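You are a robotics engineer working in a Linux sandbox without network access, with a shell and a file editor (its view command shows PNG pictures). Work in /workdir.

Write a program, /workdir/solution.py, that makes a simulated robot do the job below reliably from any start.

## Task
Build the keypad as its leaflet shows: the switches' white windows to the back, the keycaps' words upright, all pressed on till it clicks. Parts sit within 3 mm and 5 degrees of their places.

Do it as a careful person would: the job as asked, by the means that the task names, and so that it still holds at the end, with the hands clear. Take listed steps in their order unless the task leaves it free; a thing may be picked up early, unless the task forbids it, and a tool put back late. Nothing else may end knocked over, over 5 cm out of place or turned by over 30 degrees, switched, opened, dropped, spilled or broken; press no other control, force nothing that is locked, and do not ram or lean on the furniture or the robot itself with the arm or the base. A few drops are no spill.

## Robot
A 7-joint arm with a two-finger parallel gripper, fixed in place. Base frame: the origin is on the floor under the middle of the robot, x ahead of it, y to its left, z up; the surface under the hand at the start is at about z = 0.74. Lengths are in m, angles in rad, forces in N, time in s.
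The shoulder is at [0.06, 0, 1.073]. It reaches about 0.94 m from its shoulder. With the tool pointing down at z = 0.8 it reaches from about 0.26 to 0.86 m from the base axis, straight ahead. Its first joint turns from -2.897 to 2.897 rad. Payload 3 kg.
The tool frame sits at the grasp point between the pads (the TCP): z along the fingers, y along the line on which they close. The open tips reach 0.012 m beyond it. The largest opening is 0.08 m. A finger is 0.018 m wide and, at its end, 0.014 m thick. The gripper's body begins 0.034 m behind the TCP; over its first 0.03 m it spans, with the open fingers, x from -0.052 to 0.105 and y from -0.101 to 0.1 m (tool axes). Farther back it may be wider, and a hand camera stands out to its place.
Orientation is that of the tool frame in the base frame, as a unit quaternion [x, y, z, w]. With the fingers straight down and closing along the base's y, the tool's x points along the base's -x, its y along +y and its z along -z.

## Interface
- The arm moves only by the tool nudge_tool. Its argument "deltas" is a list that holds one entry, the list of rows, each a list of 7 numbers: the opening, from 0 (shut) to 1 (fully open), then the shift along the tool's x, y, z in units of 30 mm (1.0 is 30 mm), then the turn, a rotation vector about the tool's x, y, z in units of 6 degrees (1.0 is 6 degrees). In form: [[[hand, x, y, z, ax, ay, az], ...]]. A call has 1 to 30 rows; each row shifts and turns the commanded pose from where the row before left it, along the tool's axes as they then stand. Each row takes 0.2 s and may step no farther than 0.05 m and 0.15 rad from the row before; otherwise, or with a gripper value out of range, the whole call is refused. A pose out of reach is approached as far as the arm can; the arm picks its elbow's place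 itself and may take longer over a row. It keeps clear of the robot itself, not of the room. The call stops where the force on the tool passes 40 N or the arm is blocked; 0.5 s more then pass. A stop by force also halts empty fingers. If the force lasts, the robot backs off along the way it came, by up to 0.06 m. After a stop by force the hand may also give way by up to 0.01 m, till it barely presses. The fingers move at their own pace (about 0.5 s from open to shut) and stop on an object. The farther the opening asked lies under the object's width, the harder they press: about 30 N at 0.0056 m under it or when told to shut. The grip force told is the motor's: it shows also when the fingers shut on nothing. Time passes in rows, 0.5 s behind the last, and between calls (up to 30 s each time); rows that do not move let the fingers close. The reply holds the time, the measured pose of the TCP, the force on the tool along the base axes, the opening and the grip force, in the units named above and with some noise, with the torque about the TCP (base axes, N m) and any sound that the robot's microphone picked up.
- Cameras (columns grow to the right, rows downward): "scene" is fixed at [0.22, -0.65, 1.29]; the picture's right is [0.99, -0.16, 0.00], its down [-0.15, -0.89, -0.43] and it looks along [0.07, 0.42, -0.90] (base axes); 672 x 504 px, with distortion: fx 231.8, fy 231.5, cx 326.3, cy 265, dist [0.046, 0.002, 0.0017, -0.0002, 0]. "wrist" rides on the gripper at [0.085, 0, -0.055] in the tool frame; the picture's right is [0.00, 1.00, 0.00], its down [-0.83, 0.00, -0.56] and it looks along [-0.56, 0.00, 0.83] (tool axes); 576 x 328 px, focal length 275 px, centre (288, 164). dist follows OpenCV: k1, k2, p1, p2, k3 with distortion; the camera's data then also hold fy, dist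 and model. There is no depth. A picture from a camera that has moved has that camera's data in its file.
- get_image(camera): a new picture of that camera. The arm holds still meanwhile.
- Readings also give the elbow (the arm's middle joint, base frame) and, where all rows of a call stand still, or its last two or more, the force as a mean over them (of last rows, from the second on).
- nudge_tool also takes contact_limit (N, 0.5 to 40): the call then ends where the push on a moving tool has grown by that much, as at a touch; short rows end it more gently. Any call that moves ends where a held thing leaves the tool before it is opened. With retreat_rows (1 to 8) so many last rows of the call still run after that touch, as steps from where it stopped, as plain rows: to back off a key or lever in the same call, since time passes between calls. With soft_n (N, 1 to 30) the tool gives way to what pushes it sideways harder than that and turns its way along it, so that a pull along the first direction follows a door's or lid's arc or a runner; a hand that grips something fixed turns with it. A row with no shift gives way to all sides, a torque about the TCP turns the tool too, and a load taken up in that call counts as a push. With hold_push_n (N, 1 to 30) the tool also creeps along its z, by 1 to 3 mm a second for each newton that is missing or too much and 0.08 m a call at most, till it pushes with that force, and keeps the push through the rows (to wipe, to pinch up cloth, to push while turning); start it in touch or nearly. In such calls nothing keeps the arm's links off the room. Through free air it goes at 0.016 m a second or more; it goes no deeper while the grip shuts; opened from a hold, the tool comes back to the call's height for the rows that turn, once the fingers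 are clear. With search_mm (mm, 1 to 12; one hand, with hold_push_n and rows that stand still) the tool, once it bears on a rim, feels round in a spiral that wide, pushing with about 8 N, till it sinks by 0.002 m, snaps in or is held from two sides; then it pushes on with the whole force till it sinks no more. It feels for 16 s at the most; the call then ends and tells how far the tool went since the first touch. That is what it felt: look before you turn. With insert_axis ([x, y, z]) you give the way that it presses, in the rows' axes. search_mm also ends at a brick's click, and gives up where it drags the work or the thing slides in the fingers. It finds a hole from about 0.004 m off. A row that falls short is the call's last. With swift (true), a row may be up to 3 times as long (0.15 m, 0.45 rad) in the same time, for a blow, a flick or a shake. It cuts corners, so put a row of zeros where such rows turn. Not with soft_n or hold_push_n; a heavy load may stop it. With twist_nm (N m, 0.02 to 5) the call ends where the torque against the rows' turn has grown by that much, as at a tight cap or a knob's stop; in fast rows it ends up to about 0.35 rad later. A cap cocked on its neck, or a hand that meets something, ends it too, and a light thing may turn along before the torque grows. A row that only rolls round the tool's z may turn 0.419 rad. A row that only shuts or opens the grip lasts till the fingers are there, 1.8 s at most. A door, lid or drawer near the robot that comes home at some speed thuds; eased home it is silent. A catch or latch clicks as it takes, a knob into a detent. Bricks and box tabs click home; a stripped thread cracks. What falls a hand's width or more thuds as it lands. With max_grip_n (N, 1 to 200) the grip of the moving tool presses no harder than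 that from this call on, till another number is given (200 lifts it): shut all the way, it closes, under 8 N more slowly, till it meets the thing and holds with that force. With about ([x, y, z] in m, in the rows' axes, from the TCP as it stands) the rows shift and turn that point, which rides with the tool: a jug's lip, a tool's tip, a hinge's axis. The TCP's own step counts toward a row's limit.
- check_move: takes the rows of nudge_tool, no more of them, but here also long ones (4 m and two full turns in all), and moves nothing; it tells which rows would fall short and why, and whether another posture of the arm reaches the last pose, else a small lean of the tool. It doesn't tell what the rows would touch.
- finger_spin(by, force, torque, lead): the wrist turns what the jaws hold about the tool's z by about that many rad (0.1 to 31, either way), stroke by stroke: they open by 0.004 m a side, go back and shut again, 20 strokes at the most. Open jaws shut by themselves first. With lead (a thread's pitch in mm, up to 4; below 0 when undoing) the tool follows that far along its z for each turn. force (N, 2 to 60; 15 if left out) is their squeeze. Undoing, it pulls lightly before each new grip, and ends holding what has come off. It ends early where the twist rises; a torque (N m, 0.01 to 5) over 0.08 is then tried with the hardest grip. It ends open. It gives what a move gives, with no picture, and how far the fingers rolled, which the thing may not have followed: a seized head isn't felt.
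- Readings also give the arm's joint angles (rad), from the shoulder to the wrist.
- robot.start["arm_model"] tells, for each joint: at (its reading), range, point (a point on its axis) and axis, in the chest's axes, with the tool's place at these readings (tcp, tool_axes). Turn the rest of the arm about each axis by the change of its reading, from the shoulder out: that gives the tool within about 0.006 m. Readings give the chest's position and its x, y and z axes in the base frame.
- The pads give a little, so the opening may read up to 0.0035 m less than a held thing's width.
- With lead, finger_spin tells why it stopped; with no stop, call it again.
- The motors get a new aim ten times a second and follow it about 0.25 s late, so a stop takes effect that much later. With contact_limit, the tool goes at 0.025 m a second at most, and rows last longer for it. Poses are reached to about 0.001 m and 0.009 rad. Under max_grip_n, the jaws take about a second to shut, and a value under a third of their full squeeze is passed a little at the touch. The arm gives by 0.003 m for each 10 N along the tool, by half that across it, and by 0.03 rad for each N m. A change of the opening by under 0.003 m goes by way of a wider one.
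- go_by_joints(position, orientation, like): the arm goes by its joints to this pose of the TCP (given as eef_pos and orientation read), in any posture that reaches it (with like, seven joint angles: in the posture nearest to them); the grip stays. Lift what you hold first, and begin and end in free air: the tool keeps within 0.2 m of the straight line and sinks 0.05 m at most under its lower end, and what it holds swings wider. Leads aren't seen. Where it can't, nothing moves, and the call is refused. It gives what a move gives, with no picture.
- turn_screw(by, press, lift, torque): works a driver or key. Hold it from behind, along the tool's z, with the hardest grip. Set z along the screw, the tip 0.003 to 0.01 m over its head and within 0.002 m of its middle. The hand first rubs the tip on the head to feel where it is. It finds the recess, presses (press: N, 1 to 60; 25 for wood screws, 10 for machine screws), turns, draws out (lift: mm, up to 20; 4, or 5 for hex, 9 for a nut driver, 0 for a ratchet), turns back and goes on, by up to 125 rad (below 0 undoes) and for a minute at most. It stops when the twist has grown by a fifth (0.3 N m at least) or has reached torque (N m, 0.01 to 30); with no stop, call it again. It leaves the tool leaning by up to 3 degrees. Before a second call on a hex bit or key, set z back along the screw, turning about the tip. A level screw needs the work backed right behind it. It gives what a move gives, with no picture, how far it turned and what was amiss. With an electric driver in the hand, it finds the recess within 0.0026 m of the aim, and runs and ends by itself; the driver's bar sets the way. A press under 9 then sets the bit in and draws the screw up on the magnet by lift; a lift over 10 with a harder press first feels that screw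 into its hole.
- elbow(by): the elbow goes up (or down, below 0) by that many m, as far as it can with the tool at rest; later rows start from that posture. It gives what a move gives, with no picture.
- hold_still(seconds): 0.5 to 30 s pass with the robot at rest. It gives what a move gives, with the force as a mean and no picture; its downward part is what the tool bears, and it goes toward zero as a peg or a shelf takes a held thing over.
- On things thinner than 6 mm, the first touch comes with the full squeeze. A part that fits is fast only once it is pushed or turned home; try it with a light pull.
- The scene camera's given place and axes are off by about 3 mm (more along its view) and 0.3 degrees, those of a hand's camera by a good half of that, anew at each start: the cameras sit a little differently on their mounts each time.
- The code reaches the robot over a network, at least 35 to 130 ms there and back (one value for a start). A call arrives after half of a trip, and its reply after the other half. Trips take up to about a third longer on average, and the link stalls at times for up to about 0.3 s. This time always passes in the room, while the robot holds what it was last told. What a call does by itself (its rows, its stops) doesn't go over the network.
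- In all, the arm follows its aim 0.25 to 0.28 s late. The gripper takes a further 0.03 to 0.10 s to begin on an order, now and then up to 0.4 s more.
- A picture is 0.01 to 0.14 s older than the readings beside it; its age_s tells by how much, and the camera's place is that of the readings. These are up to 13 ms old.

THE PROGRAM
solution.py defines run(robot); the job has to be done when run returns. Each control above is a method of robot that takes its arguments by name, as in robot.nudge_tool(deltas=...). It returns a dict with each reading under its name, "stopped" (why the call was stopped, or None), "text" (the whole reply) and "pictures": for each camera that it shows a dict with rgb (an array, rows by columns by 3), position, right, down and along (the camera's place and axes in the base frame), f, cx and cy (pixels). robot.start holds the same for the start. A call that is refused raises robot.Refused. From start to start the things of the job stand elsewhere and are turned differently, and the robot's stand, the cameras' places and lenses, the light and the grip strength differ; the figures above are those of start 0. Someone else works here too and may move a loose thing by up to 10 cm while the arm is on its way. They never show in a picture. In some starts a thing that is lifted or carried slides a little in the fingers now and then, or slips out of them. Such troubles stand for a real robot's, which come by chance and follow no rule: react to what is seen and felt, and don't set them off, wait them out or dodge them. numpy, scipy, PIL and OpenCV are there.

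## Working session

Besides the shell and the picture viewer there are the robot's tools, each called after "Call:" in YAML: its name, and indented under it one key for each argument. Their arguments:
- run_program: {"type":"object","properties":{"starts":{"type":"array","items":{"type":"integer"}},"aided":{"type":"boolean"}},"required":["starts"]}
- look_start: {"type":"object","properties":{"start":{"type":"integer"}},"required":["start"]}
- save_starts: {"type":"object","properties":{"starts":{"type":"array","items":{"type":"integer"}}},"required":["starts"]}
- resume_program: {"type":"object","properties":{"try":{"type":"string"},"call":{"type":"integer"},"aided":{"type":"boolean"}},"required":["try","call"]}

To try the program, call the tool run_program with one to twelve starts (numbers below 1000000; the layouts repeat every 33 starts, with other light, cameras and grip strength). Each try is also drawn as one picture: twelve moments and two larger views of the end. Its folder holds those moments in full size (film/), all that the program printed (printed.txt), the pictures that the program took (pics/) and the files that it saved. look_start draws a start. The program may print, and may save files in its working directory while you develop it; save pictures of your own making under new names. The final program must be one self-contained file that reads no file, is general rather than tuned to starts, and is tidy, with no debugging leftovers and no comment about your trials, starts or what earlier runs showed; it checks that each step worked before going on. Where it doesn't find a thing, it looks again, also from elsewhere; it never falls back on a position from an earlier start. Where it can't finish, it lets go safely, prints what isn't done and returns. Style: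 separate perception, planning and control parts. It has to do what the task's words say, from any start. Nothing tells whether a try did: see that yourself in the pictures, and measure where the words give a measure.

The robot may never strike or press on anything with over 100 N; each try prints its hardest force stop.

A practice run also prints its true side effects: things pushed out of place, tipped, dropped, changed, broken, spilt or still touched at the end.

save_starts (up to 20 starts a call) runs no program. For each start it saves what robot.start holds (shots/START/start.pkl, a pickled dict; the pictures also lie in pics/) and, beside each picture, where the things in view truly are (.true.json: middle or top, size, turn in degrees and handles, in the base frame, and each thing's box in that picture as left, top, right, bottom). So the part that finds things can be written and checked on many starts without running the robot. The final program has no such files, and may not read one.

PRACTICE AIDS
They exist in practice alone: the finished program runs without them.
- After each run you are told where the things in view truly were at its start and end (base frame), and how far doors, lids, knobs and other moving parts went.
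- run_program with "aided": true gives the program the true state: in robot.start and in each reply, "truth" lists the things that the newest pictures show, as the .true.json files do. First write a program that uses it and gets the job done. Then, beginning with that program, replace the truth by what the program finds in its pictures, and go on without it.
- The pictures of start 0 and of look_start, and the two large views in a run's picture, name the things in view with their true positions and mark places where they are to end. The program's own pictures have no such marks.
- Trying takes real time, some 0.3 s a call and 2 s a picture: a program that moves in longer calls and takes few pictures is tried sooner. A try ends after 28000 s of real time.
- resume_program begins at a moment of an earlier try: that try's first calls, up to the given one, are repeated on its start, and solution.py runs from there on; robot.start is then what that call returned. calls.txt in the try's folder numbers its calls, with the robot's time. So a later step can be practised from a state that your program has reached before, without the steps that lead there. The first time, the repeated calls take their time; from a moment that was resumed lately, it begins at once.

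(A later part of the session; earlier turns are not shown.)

```bash
cd /workdir && ls && wc -l src/*.py && cat dev/build.sh && diff -r src bak/src_070 && echo same
```

```text
bak
dev
joints.txt
log.txt
pics
runs
shots
solution.py
src
start0
    21 src/00_head.py
   173 src/10_geom.py
   178 src/20_product.py
   236 src/30_see.py
    49 src/31_find.py
   304 src/32_parts.py
    93 src/40_kin.py
   258 src/41_plan.py
    64 src/42_place.py
   126 src/50_arm.py
   207 src/55_scout.py
   270 src/60_job.py
  1979 total
cd /workdir; cat src/*.py > solution.py; [ "$1" = final ] || cat dev/trace.py >> solution.py
python -m py_compile solution.py && rm -rf __pycache__ && wc -l solution.py
same
```

```bash
cd /workdir && cat src/60_job.py
```

```text
@dataclass
class Held:
    kind: Kind
    hold: Hold
    grip: np.ndarray                  # the tool in the hold's frame

    @property
    def part(self):
        """The part's pose in the tool's frame."""
        return inverse(self.hold.frame @ self.grip)

    @property
    def corners(self):
        return apply(self.part, self.kind.shape.corners)


class Fitter:
    """Picks parts up, sets them down and presses them home."""

    GRIP, PUSH, ROOM = 20.0, 6.0, 3.5 * MM

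    def __init__(self, arm, scout):
        self.arm, self.scout, self.kinematics = arm, scout, arm.kinematics
        self.held = None
        self.failed_grasps = []
        self.retake = False               # whether the part in the next seat has to come out again

    @property
    def place(self):
        return self.scout.place

    def carry(self, target):
        self.arm.travel(self.place.airspace(), target, self.held.corners)
        self.check_grip()

    def check_grip(self):
        hold = self.held.hold
        least, most = -2 if 4 * MM < hold.length < 20 * MM else -3.2, 0.8 if len(hold.tips) else 3
        if not least * MM < self.arm.width - hold.width < most * MM:
            raise Mishap(f"the fingers do not hold the {self.held.kind.name} as they should")

    def pick(self, sighting, grasp):
        arm, kind, pose = self.arm, sighting.kind, sighting.fit.pose
        up = unit(Z - grasp.tool[:3, 1] * grasp.tool[2, 1])
        arm.open_to(grasp.opening)
        arm.travel(self.place.airspace(), shifted(grasp.tool, 28 * MM * up))
        view = arm.picture()
        again = fit_shape(kind.shape, pose, [view], (3, 2, 1.5), np.repeat([0.5 * MM, 0.02], 3))
        if again.score + share_shown(kind, again.pose, [view]) / 2 < 0.4 or np.linalg.norm(again.pose[:3, 3] - pose[:3, 3]) > 2.5 * MM:
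            raise Mishap(f"the {kind.name} is no longer as it was seen")
        freedom = LEVEL if tilt_of(pose) < 0.01 * DEG else RIGID
        pose, seen = fit_shape(kind.shape, pose, [*sighting.views, view], (2, 1.5), freedom).pose, pose
        tool = pose @ inverse(seen) @ grasp.tool
        self.failed_grasps.append(tool)
        arm.through([shifted(tool, 20 * MM * up)], rest=1)
        if not arm.feel_to(tool, 3) and np.linalg.norm(arm.pose[:3, 3] - tool[:3, 3]) > 1 * MM:
            raise Mishap(f"the fingers met something beside the {kind.name}")
        arm.settle(tool, 0.5 * MM, 3)
        arm.set_opening(0, max_grip_n=self.GRIP if kind.small else 1.5 * self.GRIP)
        off = (inverse(pose @ grasp.hold.frame) @ arm.pose)[:3, 3] - (inverse(pose @ grasp.hold.frame) @ tool)[:3, 3]
        self.held = Held(kind, grasp.hold, shifted(grasp.grip, off * (1, 0, 1)))
        self.check_grip()
        arm.move_by(25 * MM * up, 6 * MM)
        self.check_grip()
        self.failed_grasps.clear()

    def let_go(self, gently=False):
        arm = self.arm
        arm.set_opening(arm.width + self.ROOM, max_grip_n=1 if gently else self.GRIP)
        self.held = None
        arm.move_by(25 * MM * Z, 6 * MM)
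        arm.steps([STILL], max_grip_n=self.GRIP)

    def set_down(self, prise=False):
        """Lays the held part on free bench; a board can then be prised off a plate in which its socket has caught."""
        arm, held = self.arm, self.held
        tool = plan_set_down(self.kinematics, self.place.obstacles(), held.kind, held.hold, held.grip, prise)
        if tool is None:
            raise Mishap(f"there is no free place for the {held.kind.name}")
        arm.travel(self.place.airspace(), shifted(tool, 12 * MM * Z), held.corners)
        spare = apply(tool, hand_points(held.hold.width))[:, 2].min() - BENCH - 0.8 * MM
        arm.feel_to(shifted(tool, (2 * MM if prise else -min(spare, 3 * MM)) * Z), 2)
        if prise:
            levers = [arm.aim @ prising(held.hold, held.grip, share) for share in np.linspace(0, 1, 9)]
            arm.through(levers + [shifted(pose, 6 * MM * Z) for pose in levers[::-1]], swing=0.04)
        self.scout.expect(held.kind, (arm.pose @ held.part)[:3, 3])
        self.let_go()

    def drag(self, sighting):
        arm, kind, pose = self.arm, sighting.kind, sighting.fit.pose
        way = plan_drag(self.kinematics, self.place.obstacles(LOW_CLUTTER), kind, pose)
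        if way is None:
            raise Mishap(f"the fingers cannot get at the {kind.name}")
        start, end = way
        arm.open_to(0)
        arm.travel(self.place.airspace(), shifted(start, 10 * MM * Z))
        arm.feel_to(shifted(start, -3 * MM * Z), 2)
        arm.move_by(end[:3, 3] - start[:3, 3], 2 * MM, hold_push_n=3 if kind.small else 6)
        arm.move_by(25 * MM * Z, 6 * MM)
        self.scout.expect(kind, pose[:3, 3] + end[:3, 3] - start[:3, 3])
        self.failed_grasps.clear()

    def regard_held(self, view):
        """Brings the grip up to date; returns whether the part still sits fit for mounting."""
        held = self.held
        freedom = np.array([1, 1e-3, 1e-5, 1e-3, 1e-3, 1e-3] if held.kind.small else [1, 3e-4, 1, 0.01, 1, 2e-3])
        frame = view.tool @ inverse(held.grip)
        fit = fit_shape(held.kind.shape, frame, [view], (4, 3, 2, 1.5), freedom)
        if held.kind.small:
            slip = step_between(frame, fit.pose)[0]
            held.grip = shifted(held.grip, -slip / 2 * X)         # one view cannot tell a slip along the pads from one down them
            return fit.score > 0.25 and abs(slip) < 3 * MM
        held.grip = inverse(fit.pose) @ view.tool
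        return fit.score > 0.4

    def insert(self, step):
        """Takes the held part to its seat and puts it in; returns False if it has to be taken anew."""
        arm, place, held, kind = self.arm, self.place, self.held, step.kind
        seated = place.seat(step) @ step.lean @ held.grip
        self.carry(plan_last_look(place.keypad, seated, kind.small))
        view = arm.picture()
        if not self.scout.follow_keypad([view], place.done, 0 if kind.small else 2.5 * MM, [(kind.shape, view.tool @ held.part)]):
            raise Mishap("the keypad is no longer where it was")
        if not self.regard_held(view):
            return False
        seated, arm.sounds = place.seat(step) @ step.lean @ held.grip, ""
        self.carry(shifted(seated, (kind.entry + 7 * MM) * Z))
        for height, within in ((4.5 * MM, 1 * MM), (1.5 * MM, 0.6 * MM)):
            hover = shifted(seated, (kind.entry + height) * Z)
            arm.through([hover], 2 * MM, rest=2)
            arm.settle(hover, within, 3)
        arm.steps([STILL] * 3)
        self.check_grip()
        unloaded = arm.force
        entered = lambda: arm.clicked or arm.pose[2, 3] - seated[2, 3] < max(kind.entry - 2.2 * MM, 1 * MM)
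        self.creep(seated, unloaded, 3.0, entered)
        if not entered():
            arm.steps([STILL] * 3, hold_push_n=self.PUSH, search_mm=3)
        if not entered():
            arm.move_by(20 * MM * Z)
            return False
        if step.leans:
            arm.through([arm.pose], rest=1)
        else:
            self.creep(seated, unloaded, self.PUSH, lambda: arm.clicked and arm.force[2] - unloaded[2] > self.PUSH / 2)
        self.let_go(gently=step.leans)
        return True

    def creep(self, seated, unloaded, push, done):
        """Lowers the held part in small steps, giving way to side forces, till it bears with a push or is done."""
        arm = self.arm
        for _ in range(25):
            left, force = arm.pose[2, 3] - seated[2, 3], arm.force - unloaded
            across = np.hypot(*force[:2])
            if done() or force[2] > push + min(0.7 * across, push) or left < -2.5 * MM:
                return
            sideways = force * (1, 1, 0) * 0.15 * MM * ramp(across, 0.7, 1.5)
            down = np.clip((push + 1 - force[2]) * 0.25 * MM, 0.4 * MM, 1.5 * MM if left > 3 * MM else 0.8 * MM)
            arm.move_by(sideways - down * Z, rest=2)

    def press(self, step):
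        """Presses on a part in its seat with the shut fingertips."""
        arm, seat = self.arm, self.place.seat(step)
        tools = np.array([seat @ pose_of(step.kind.crown + TIP * Z, tool_down(facing)) for facing in (0, np.pi)])
        tool = tools[self.kinematics.solve(tools)[1].argmax()]
        arm.open_to(0)
        arm.travel(self.place.airspace(), shifted(tool, 12 * MM * Z))
        arm.feel_to(shifted(tool, -3 * MM * Z), 2)
        arm.steps([STILL] * 8, hold_push_n=1.5 * self.PUSH)
        arm.move_by(25 * MM * Z, 6 * MM)

    def secure(self, step):
        """Makes sure that the part just put in is home, and presses it if it has not clicked or stands proud."""
        count = self.place.done + 1
        rise = self.scout.inspect([step], count)[0]
        if rise < 6 * MM and (rise > SEAT_PLAY or not self.arm.clicked and step.kind is not BOARD_KIND):
            self.press(step)
            rise = self.scout.inspect([step], count)[0]
            self.retake = rise > SEAT_PLAY
        if rise > (3 * MM if self.arm.clicked else SEAT_PLAY):
            raise Mishap(f"the {step.kind.name} does not show in its seat")
        self.retake = False
        self.scout.note_progress()

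    def choose_grasp(self, step, pose):
        grasps = (plan_grasp(self.kinematics, self.place.obstacles(clutter), step.kind, pose, self.place.seat(step) @ step.lean, self.failed_grasps)
                  for clutter in (CLUTTER_HEIGHT, LOW_CLUTTER))
        return next(filter(None, grasps), None)

    def mount(self, step):
        """Finds a part, takes it anew till it is held the right way, and puts it in its seat."""
        retake, self.retake = self.retake, False
        if not retake and self.scout.shows_in_seat(step):
            self.arm.sounds, self.retake = "", True
            return self.secure(step)
        for _ in range(8):
            sighting = self.scout.find(step.kind)
            grasp = self.choose_grasp(step, sighting.fit.pose)
            if grasp is None:
                self.drag(sighting)
                continue
            self.pick(sighting, grasp)
            caught = step.kind is BOARD_KIND and self.arm.weigh() > BOARD_WEIGHT + PLATE_WEIGHT / 2
            if grasp.mounts and not caught and self.insert(step):
                return self.secure(step)
            self.set_down(prise=caught)
        raise Mishap(f"the {step.kind.name} does not come to lie right")

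    def finish(self):
        """Presses every keycap and knob once more, as a finger beside it may have loosened it, and checks them all."""
        topmost = [step for step in STEPS if step.kind.word or step.kind is KNOB_KIND]
        for step, rise in zip(topmost, self.scout.inspect(topmost, len(STEPS))):
            if rise < 6 * MM:
                self.press(step)
        amiss = [step.name for step, rise in zip(topmost, self.scout.inspect(topmost, len(STEPS))) if rise > 3 * MM]
        if amiss:
            raise Mishap("not seen in place: " + ", ".join(amiss))

    def empty_hand(self):
        """Gets the hand empty and clear after a mishap."""
        arm = self.arm
        arm.steps([STILL] * 4)
        if self.held and arm.width > 3 * MM and arm.pose[2, 3] > BENCH + 0.04:
            with suppress(Mishap):
                return self.set_down()
            if arm.width > 3 * MM:
                arm.feel_to(shifted(arm.pose, (BENCH + TIP - arm.pose[2, 3]) * Z), 2)
        if self.held:
            self.let_go()
        else:
            arm.move_by(25 * MM * Z, 6 * MM)


# ======================================================================================
# The job
# ======================================================================================

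def attempt(action, fitter, tries):
    """Does something, with a fresh look round after each mishap; returns whether it came off."""
    for again in range(tries):
        try:
            if again and fitter.scout.tidy:
                fitter.scout.survey()
            action()
            return True
        except Mishap as mishap:
            print(f"Trouble: {mishap}.")
            with suppress(Mishap):
                fitter.empty_hand()
    return False


def assemble(fitter):
    """Goes through the steps; returns the names of what is not done."""
    if not attempt(fitter.scout.get_bearings, fitter, 4):
        return [step.name for step in STEPS]
    for index, step in enumerate(STEPS):
        if not attempt(partial(fitter.mount, step), fitter, 10):
            return [step.name for step in STEPS[index:]]
    return [] if attempt(fitter.finish, fitter, 2) else ["the last check"]


def run(robot):
    arm = Arm(robot)
    left = assemble(Fitter(arm, Scout(arm)))
    with suppress(Mishap):
        arm.move_by(0.06 * Z, 0.03)
    print("Not done: " + ", ".join(left) if left else "The keypad is built.")
```

```bash
cd /workdir && cat src/41_plan.py src/50_arm.py
```

```text
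class Relief:
    """The height of whatever stands on the bench, on a grid round the keypad's first place."""

    CELL, HALF = 1 * MM, 750

    def __init__(self, frame, height):
        self.frame, self.heights = frame, np.full((2 * self.HALF,) * 2, height, np.float32)

    def cells(self, points):
        local = apply(inverse(self.frame), points)[..., :2]
        return np.clip(np.rint(local / self.CELL).astype(int) + self.HALF, 0, 2 * self.HALF - 1)

    def window(self, points, margin):
        """The slices of the grid that hold some points, and the places of their cells."""
        cells, margin = self.cells(points).reshape(-1, 2), int(margin / self.CELL)
        slices = tuple(map(slice, np.maximum(cells.min(0) - margin, 0), np.minimum(cells.max(0) + margin + 1, 2 * self.HALF)))
        return slices, apply(self.frame, np.stack([*((np.mgrid[slices] - self.HALF) * self.CELL), 0 * self.heights[slices]], -1))

    def under(self, points):
        return self.heights[tuple(np.moveaxis(self.cells(points), -1, 0))]

    def copy(self, least=0.0):
        return Relief(self.frame, np.maximum(self.heights, least))

    def add(self, shape, pose, margin=1 * MM):
        """Raises the relief to a shape at its pose, grown by a margin."""
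        slices, places = self.window(apply(pose, shape.corners), margin)
        above = places.reshape(-1, 3) + Z
        tops = above[:, 2] - np.concatenate([shape.cast(eyes, -pose[2:3, :3])[0] for eyes in
                                             np.array_split(apply(inverse(pose), above), 1 + len(above) // 4000)])
        tops = ndimage.maximum_filter(tops.reshape(places.shape[:2]), 2 * int(margin / self.CELL) + 1)
        self.heights[slices] = np.maximum(self.heights[slices], tops)
        return self

    def gaps(self, poses, points):
        """For each pose of the tool: how far the lowest of its points stays above the relief."""
        poses = np.reshape(poses, (-1, 4, 4))
        points = points @ poses[:, :3, :3].mT + poses[:, None, :3, 3]
        return (points[..., 2] - self.under(points)).min(1)


def viewpoint(target, facing, slant, height, pitch=0.0):
    """The tool's pose from which the camera, at a height over a target, sees it at a slant from the plumb."""
    axes = tool_down(facing) @ turn(Y * pitch)
    eye = target + turn(Z * facing) @ (-height * np.tan(slant), 0, height)
    return pose_of(eye - axes @ GIVEN_MOUNT[:3, 3], axes)


def plan_view(kinematics, relief, place, small, facings):
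    """A pose for a close look at a place, from another side than those already used; None if there is none."""
    outward, poses, costs = heading(place - kinematics.shoulder), [], []
    heights, best_slant = ((0.122, 0.15, 0.19), 32 if facings else 16) if small else ((0.2, 0.25), 28)
    for twist, slant, height, pitch in itertools.product(range(-105, 196, 15), (16, 28, 36, 44, 52), heights, (0, -12, -24)):
        if slant + pitch < 45:
            poses.append(viewpoint(place, outward + twist * DEG, slant * DEG, height, pitch * DEG))
            apart = min((abs(wrapped(outward + twist * DEG - facing)) for facing in facings), default=np.pi) / DEG
            costs.append(abs(slant - best_slant) / 10 - pitch / 12 + height / 0.03 + abs(twist) / 90 + max(80 - apart, 0) / 15)
    poses = np.array(poses)[np.argsort(costs)]
    poses = poses[relief.gaps(poses, hand_points(FULL_OPENING)) > 3 * MM]
    for first in range(0, len(poses), 200):
        reached = kinematics.solve(poses[first:first + 200])[1]
        if reached.any():
            return poses[first + reached.argmax()]
    return None


def plan_last_look(keypad, seated, small):
    """The tool's pose beside the keypad, turned as at a seat, from which the camera sees both the seat and the held part."""
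    if not small:
        return shifted(seated, 0.11 * Z - 0.125 * keypad[:3, 1])
    pose = shifted(seated, 40 * MM * Z - 45 * MM * seated[:3, 0])
    back = apply(inverse(keypad), pose[:3, 3])[1]
    return shifted(pose, (np.copysign(65 * MM, back) - back) * keypad[:3, 1])


def plan_route(kinematics, relief, start, end, points):
    """Poses that lead up from one pose, along clear of the relief and down to another; None if there are none."""
    tops = [shifted(pose, Z * np.clip(2 * MM - gap, 0, 0.07)) for pose, gap in zip((start, end), relief.gaps([start, end], points))]
    least = min(2 * MM, *relief.gaps(tops, points)) - 1 * MM
    best = (np.inf, None)
    for farthest, rise in ((1, 0), (1, 0.015), (1, 0.04), (0.72, 0.015), (0.66, 0.04), (0.58, 0.08), (0.5, 0.14)):
        vias = [kinematics.from_polar(bearing, min(distance, farthest), height + rise, *rest)
                for bearing, distance, height, *rest in map(kinematics.polar, tops)]
        stops = [tops[0], *vias, tops[1]] if rise else tops
        poses = np.array([pose for pair in itertools.pairwise(stops) for pose in kinematics.sweep(*pair)[1:]])
        if best[0] and relief.gaps(poses, points).min() >= least:
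            strained = np.count_nonzero(~kinematics.solve(poses)[1][:-1])
            best = min(best, (strained, [tops[0], *poses, end]), key=lambda pair: pair[0])
    return best[1]


def plan_straightening(kinematics, relief, pose, joints):
    """A pose to which the arm can swing by its joints, clear of the relief, to get its elbow upright; None if there is none."""
    bearing, distance, height, *rest = kinematics.polar(pose)
    for farthest, rise in ((1, 0.03), (0.65, 0.08), (0.5, 0.15)):
        target = kinematics.from_polar(bearing, min(distance, farthest), min(height + rise, 1.05), *rest)
        upright, fits = kinematics.solve(target)
        if fits[0] and relief.gaps(kinematics.forward(np.linspace(joints, upright[0], 20))[0], hand_points(FULL_OPENING)).min() > 0:
            return target
    return None


@dataclass
class Grasp:
    hold: Hold
    grip: np.ndarray                  # the tool in the hold's frame, once the pads have squared the part up
    tool: np.ndarray                  # the tool in the room, as the fingers close
    opening: float
    mounts: bool                      # whether the part can go straight to its seat


def both_ways(*values):
    return np.array([0, *(sign * value for value in values for sign in (1, -1))], float)


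def best_rest(kind, hold, grip):
    """The turn about the closing line at which a part is best set down with the hand clear of the bench, and its cost."""
    corners, hand = apply(inverse(hold.frame), kind.shape.corners), apply(grip, REST_POINTS)
    for tilt, cost in kind.rests.items():
        for angle in (tilt * DEG, -tilt * DEG):
            up = np.array([-np.sin(angle), 0, np.cos(angle)])
            if (hand @ up).min() > (corners @ up).min() + 0.5 * MM:
                return angle, cost
    return None, np.inf


def grips(kind, hold, pose):
    """The ways to lay the pads on a hold whose frame is at a pose: (cost, grip, whether it mounts the part)."""
    aside = np.arange(-12, 13, 3) * MM if hold.length < 0.02 else np.arange(-60, 61, 15) * MM
    for flip, pitch in itertools.product((0, np.pi), np.arange(-180, 180, 6) * DEG):
        axes = tool_down(flip) @ turn(Y * pitch)
        if (pose[:3, :3] @ axes)[2, 2] > -np.cos(52 * DEG):
            continue
        if pitch == 0 and (abs(pose[2, 1]) < np.sin(5 * DEG) or not kind.small):
            for offset, (rank, tips) in itertools.product(hold.places, enumerate(hold.tips)):
                yield abs(offset) / 0.012 + rank - 10, pose_of((offset, 0, tips + TIP), axes), True
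        across, along = hold.face @ axes[:, 0], hold.face @ axes[:, 2]
        for offset, depth in itertools.product(aside, np.array([0, 1.5, 3, 4.5, 6, 8]) * MM):
            under = hold.face[(np.abs(across - offset) < PAD_WIDTH / 2 - 0.5 * MM) & (along < depth - 0.5 * MM)]
            grip = pose_of(hold.middle + axes @ (offset, 0, depth - TIP), axes)
            if len(under) >= 8 and depth - (under @ axes[:, 2]).min() > 1.6 * MM and grip[2, 3] + TIP * axes[2, 2] - abs(axes[2, 0]) * PAD_WIDTH / 2 > hold.deepest:
                lopsided = abs(under[:, 0].mean()) / (0.2 * hold.length) + np.linalg.norm(hold.frame[:3, 3]) / 0.04
                yield (2 * max(1 - len(under) / 36, 0) + lopsided + 0.5 * abs(offset) / aside.max()
                       + best_rest(kind, hold, grip)[1]), grip, False


def grasp_options(kind, hold, pose):
    """Grasps by a hold, also such that meet the part askew or off its middle and right it as they shut: (cost, grasp)."""
    frame = pose @ hold.frame
    ways = [way for way in grips(kind, hold, frame) if way[0] < np.inf]
    wide, boxy = hold.width > 0.03, kind.small and kind.folds == 4
    rolls = both_ways(2, 4, 5.5) if wide else both_ways(6, 12, 18) if kind.small else both_ways(6)
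    skews, slides = both_ways(10, 20) if boxy else both_ways(), both_ways(4, 8.5) if wide else both_ways()
    for roll, skew, slide in itertools.product(rolls * DEG, skews * DEG, slides * MM):
        lean = frame @ turned(X * roll + Z * skew, hold.middle) @ pose_of(Y * slide)
        deeper = pose_of(Z * (hold.width / 2 + abs(slide)) * abs(np.sin(roll)))
        spread = hold.width + hold.length * abs(np.sin(skew)) + 2 * abs(slide)
        awkward = abs(roll) / (5 * DEG) + abs(skew) / (8 * DEG) + abs(slide) / (4 * MM)
        if abs(lean[2, 1]) > np.sin(24 * DEG) or abs(roll) > 7 * DEG and abs(lean[2, 1]) > abs(frame[2, 1]):
            continue
        for cost, grip, mounts in ways:
            if not (mounts and (roll or skew)):
                tool = lean @ grip @ deeper
                cost += awkward + np.arccos(min(-tool[2, 2], 1)) / (40 * DEG)
                for margin, penalty in ((7 * MM, 0), (4 * MM, 1)):
                    if spread + margin <= FULL_OPENING:
                        yield cost + penalty, Grasp(hold, grip @ deeper, tool, spread + margin, mounts)


def plan_grasp(kinematics, relief, kind, pose, seat, failed=()):
    """The best grasp that the arm reaches with the hand clear of the relief, if possible unlike failed ones; None if there is none."""
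    options = sorted((option for hold in kind.holds for option in grasp_options(kind, hold, pose)), key=lambda option: option[0])
    best = (25, None)
    for first in range(0, len(options), 1000):
        if options[first][0] > best[0]:
            break
        costs, grasps = map(np.array, zip(*options[first:first + 1000]))
        tools, openings = np.array([grasp.tool for grasp in grasps]), np.array([grasp.opening for grasp in grasps])
        costs[~kinematics.within_reach(tools)] = np.inf
        for tool in failed:
            costs += 8 * ((np.linalg.norm(tools[:, :3, 3] - tool[:3, 3], axis=1) < 6 * MM) & (np.abs(tools[:, :3, 1] @ tool[:3, 1]) > 0.97))
        for opening in np.unique(openings):
            alike = np.flatnonzero((openings == opening) & (costs < best[0]))
            if len(alike):
                gaps = relief.gaps(tools[alike], hand_points(opening, grasps[alike[0]].hold.width))
                costs[alike] += np.where(gaps < 0.5 * MM, np.inf, 2 * ramp(gaps, 2 * MM, 0.5 * MM))
        for index in np.array_split(np.argsort(costs), 10):
            index = index[costs[index] < best[0]]
            if len(index):
                seated = [seat @ grasp.grip if grasp.mounts else grasp.tool for grasp in grasps[index]]
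                index = index[kinematics.solve(tools[index])[1] & kinematics.solve(seated)[1]]
            if len(index):
                best = (costs[index[0]], grasps[index[0]])
    return best[1]


def best_stroke(kinematics, relief, kind, pose):
    """The shift along the bench that best brings a part within reach and away from other things."""
    corners, inward = apply(pose, kind.shape.corners), unit((kinematics.shoulder - pose[:3, 3]) * (1, 1, 0))
    ring = pose[:3, 3] + np.c_[circle(2 * kind.radius + 0.03, count=36), np.zeros(36)]

    def drawback(stroke):
        blocked = ramp(relief.under(corners + stroke).max() - corners[:, 2].min(), 1 * MM, 4 * MM)
        crowded = np.mean(relief.under(ring + stroke) > corners[:, 2].min() + 3 * MM)
        return 2 * blocked + 4 * crowded + max(np.hypot(*(pose[:3, 3] + stroke - kinematics.shoulder)[:2]) - 0.72, 0) / 0.01

    return min((turn(Z * angle * DEG) @ inward * (0.02 if kind.small else 0.028) for angle in range(0, 360, 20)), key=drawback)


def plan_drag(kinematics, relief, kind, pose):
    """The poses between which the shut fingertips, bearing on a part's top, draw it aside; None if there are none."""
    outward, stroke = heading(pose[:3, 3] - kinematics.shoulder), best_stroke(kinematics, relief, kind, pose)
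    top = np.r_[pose[:2, 3], apply(pose, kind.shape.corners)[:, 2].max()] if kind.small else pose[:3, 3] - stroke / 2
    ends = np.array([(x, y, TIP) for x in np.array([-0.5, 0.5]) * PAD_WIDTH for y in (-FINGER_THICKNESS, FINGER_THICKNESS)])
    ways = itertools.product(np.arange(5, 51, 5) * DEG, both_ways(15, 30, 45, 60, 75, 90) * DEG, np.arange(0, 360, 15) * DEG)
    axes = np.array([turn(Z * (outward + side)) @ turn(-Y * lean) @ tool_down(twist) for lean, side, twist in
                     sorted(ways, key=lambda way: way[0] + 0.3 * abs(way[1]) + 0.6 * abs(np.sin(2 * way[2])))])
    levels = axes[:, 2] @ ends.T
    starts = np.array([pose_of(top - rotation @ ends[level < level.min() + 0.1 * MM].mean(0), rotation) for rotation, level in zip(axes, levels)])
    for offset in (0 * Z, 10 * MM * Z, stroke):
        poses = pose_of(offset) @ starts
        starts = starts[kinematics.within_reach(poses) & (relief.gaps(poses, hand_points(0)) > -1 * MM)]
        if not len(starts):
            return None
    good = kinematics.solve(pose_of(10 * MM * Z) @ starts)[1] & kinematics.solve(starts)[1] & kinematics.solve(pose_of(stroke) @ starts)[1]
    return (starts[good.argmax()], shifted(starts[good.argmax()], stroke)) if good.any() else None


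def prising(hold, grip, share=1.0):
    """The tool's move, in its own frame, that levers a held board up about the end with the socket."""
    return inverse(hold.frame @ grip) @ turned(-Y * share * 32 * DEG, SOCKET_END) @ hold.frame @ grip


def plan_set_down(kinematics, relief, kind, hold, grip, prise=False):
    """The tool's pose for setting a held part down on free bench, turned as on the keypad; None if there is none."""
    hand = hand_points(hold.width + 6 * MM, hold.width)
    rest = turned(Y * (best_rest(kind, hold, grip)[0] or 0)) @ inverse(hold.frame) @ pose_of(-SOCKET_END * prise / 2)
    rest[2, 3] -= min(lowest(kind.shape, rest), apply(rest @ hold.frame @ grip, hand)[:, 2].min() - 0.5 * MM)
    rest[:2, 3] -= inverse(hold.frame)[:2, 3] * (not kind.small)
    slices, places = relief.window(apply(relief.frame, [(-0.45, -0.3, 0), (0.3, 0.15, 0)]), 0)
    room = ndimage.distance_transform_edt(np.pad(relief.heights[slices] < BENCH + 2 * MM, 1))[1:-1, 1:-1] * relief.CELL
    places, room = places[::15, ::15].reshape(-1, 3), room[::15, ::15].ravel()
    needed = 0.03 if kind.small else 0.14 if prise else 0.1
    costs = (np.abs(np.linalg.norm((places - kinematics.shoulder)[:, :2], axis=1) - 0.52) / 0.05
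             + np.linalg.norm(places - relief.frame[:3, 3], axis=1) / 0.15
             + 8 * ramp(room, needed + 0.025, needed / 2) + 2 * ramp(room, 0.12, 0.05))
    yaws = heading(relief.frame[:3, 0]) + heading(hold.frame[:3, 0]) + np.array(sorted(range(-180, 180, 15), key=abs)) * DEG
    corners = apply(inverse(hold.frame @ grip), kind.shape.corners)
    for place in places[np.argsort(costs)[:150:3]]:
        tools = np.array([pose_of(place, turn(Z * yaw)) @ rest @ hold.frame @ grip for yaw in yaws])
        good = relief.gaps(tools, corners) > -1 * MM
        for poses in [tools, tools @ prising(hold, grip)][:1 + prise]:
            good &= kinematics.solve(poses)[1] & (relief.gaps(poses, hand) > 0)
        if good.any():
            return tools[good.argmax()]
    return None


# ======================================================================================
# Control
# ======================================================================================

class Mishap(Exception):
    """Something did not go as planned; the step may be tried again."""


STILL = np.zeros(6)


class Arm:
    """Moves the tool and keeps the newest readings."""

    ROW_SHIFT, ROW_TURN, ROWS = 0.03, 6 * DEG, 30

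    def __init__(self, robot):
        self.robot = robot
        self.kinematics = Kinematics(robot.start)
        self.camera = Camera()
        self.hand = 1.0
        self.sounds = ""
        self.take(robot.start)
        self.aim = self.pose              # the commanded pose, round which friction scatters the true one

    def call(self, control, **arguments):
        try:
            return getattr(self.robot, control)(**arguments)
        except self.robot.Refused as refusal:
            raise Mishap(f"the robot refused a call ({refusal})") from None

    def take(self, reply):
        self.pose = pose_of(reply["eef_pos"], Rotation.from_quat(reply["orientation"]).as_matrix())
        self.joints, self.width = np.array(reply["joint angles"]), reply["width"]
        self.force = np.array(reply.get("mean force", reply["force"]))
        self.sounds += str(reply.get("heard", ""))
        return reply

    @property
    def clicked(self):
        """Whether something has snapped home since the sounds were cleared, and not come off again."""
        return self.sounds.rfind("snap") > self.sounds.rfind("pop")

    def steps(self, steps, **options):
        """Makes steps in the tool's own axes; returns whether none was stopped."""
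        for first in range(0, len(steps), self.ROWS):
            chunk = np.array(steps[first:first + self.ROWS])
            rows = np.c_[np.full(len(chunk), self.hand), chunk[:, :3] / self.ROW_SHIFT, chunk[:, 3:] / self.ROW_TURN]
            stopped = self.take(self.call("nudge_tool", deltas=[rows.tolist()], **options))["stopped"]
            self.aim = self.pose if stopped or "hold_push_n" in options else reduce(stepped, chunk, self.aim)
            if stopped:
                return False
            if np.linalg.norm(self.force) < 1.5:
                lag = step_between(self.aim, self.pose)
                self.aim = stepped(self.aim, lag * (0.2 + 0.8 * ramp(np.linalg.norm(lag[:3]), 1.3 * MM, 2.5 * MM)))
        return True

    def through(self, poses, stride=0.04, swing=0.13, rest=0, **options):
        """Goes in straight lines through poses, with one stride or one for each, then stands still for some rows."""
        steps, last = [], self.aim
        for pose, longest in zip(poses, np.broadcast_to(stride, len(poses))):
            whole = step_between(last, pose)
            count = int(max(np.linalg.norm(whole[:3]) / longest, np.linalg.norm(whole[3:]) / swing)) + 1
            path = [stepped(last, whole * k / count) for k in range(count + 1)]
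            steps += [step_between(*pair) for pair in itertools.pairwise(path)]
            last = pose
        return self.steps(steps + [STILL] * rest, **options)

    def settle(self, pose, within=0.4 * MM, tries=5):
        """Corrects the last fraction of a millimetre."""
        for _ in range(tries):
            error = step_between(self.pose, pose)
            if np.abs(error[:3]).max() < within and np.abs(error[3:]).max() < within / 0.06:
                break
            self.through([pose], rest=1)

    def travel(self, relief, target, load=np.zeros((0, 3))):
        """Goes to a pose by a route that keeps the hand and its load clear of the relief."""
        points = np.vstack([hand_points(max(self.width, self.hand * FULL_OPENING)), load])
        route = plan_route(self.kinematics, relief, self.pose, target, points)
        if route is None:
            raise Mishap("there is no free way for the arm")
        if not self.through(route, rest=2):
            raise Mishap("the arm was stopped on its way")
        self.settle(target, 3 * MM, 2)
        if np.linalg.norm(self.pose[:3, 3] - target[:3, 3]) > 6 * MM:
            raise Mishap("the arm fell short")

    def straighten(self, relief):
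        """Swings the elbow back upright where it has drifted aside and there is room to do so."""
        pose = plan_straightening(self.kinematics, relief, self.pose, self.joints) if abs(self.joints[2]) > 0.55 else None
        if pose is not None:
            with suppress(Mishap):
                self.take(self.call("go_by_joints", position=pose[:3, 3].tolist(), like=self.kinematics.solve(pose)[0][0].tolist(),
                                    orientation=Rotation.from_matrix(pose[:3, :3]).as_quat().tolist()))
                self.aim = self.pose

    def feel_to(self, pose, limit):
        """Goes slowly towards a pose, slowest at the end; returns whether it got there without meeting anything."""
        while True:
            left = np.linalg.norm(self.pose[:3, 3] - pose[:3, 3])
            brink = shifted(pose, (self.aim - pose)[:3, 3] * 6 * MM / max(left, 6 * MM))
            if self.through([brink, pose], (2.5 * MM, 1.05 * MM), contact_limit=limit):
                return True
            if np.linalg.norm(self.pose[:3, 3] - pose[:3, 3]) > left - 1 * MM or np.linalg.norm(self.force) > limit:
                return False

    def move_by(self, offset, stride=0.01, **options):
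        return self.through([shifted(self.aim, offset)], stride, **options)

    def open_to(self, opening):
        """Sets the opening that the fingers take on with the next move."""
        self.hand = float(np.clip(opening / FULL_OPENING, 0, 1))

    def set_opening(self, opening, **options):
        self.open_to(opening)
        self.steps([STILL], **options)

    def weigh(self):
        self.take(self.call("hold_still", seconds=10))
        return -self.force[2]

    def picture(self, camera="wrist"):
        return View(self.call("get_image", camera=camera)["pictures"][camera], self.width, self.camera)
```

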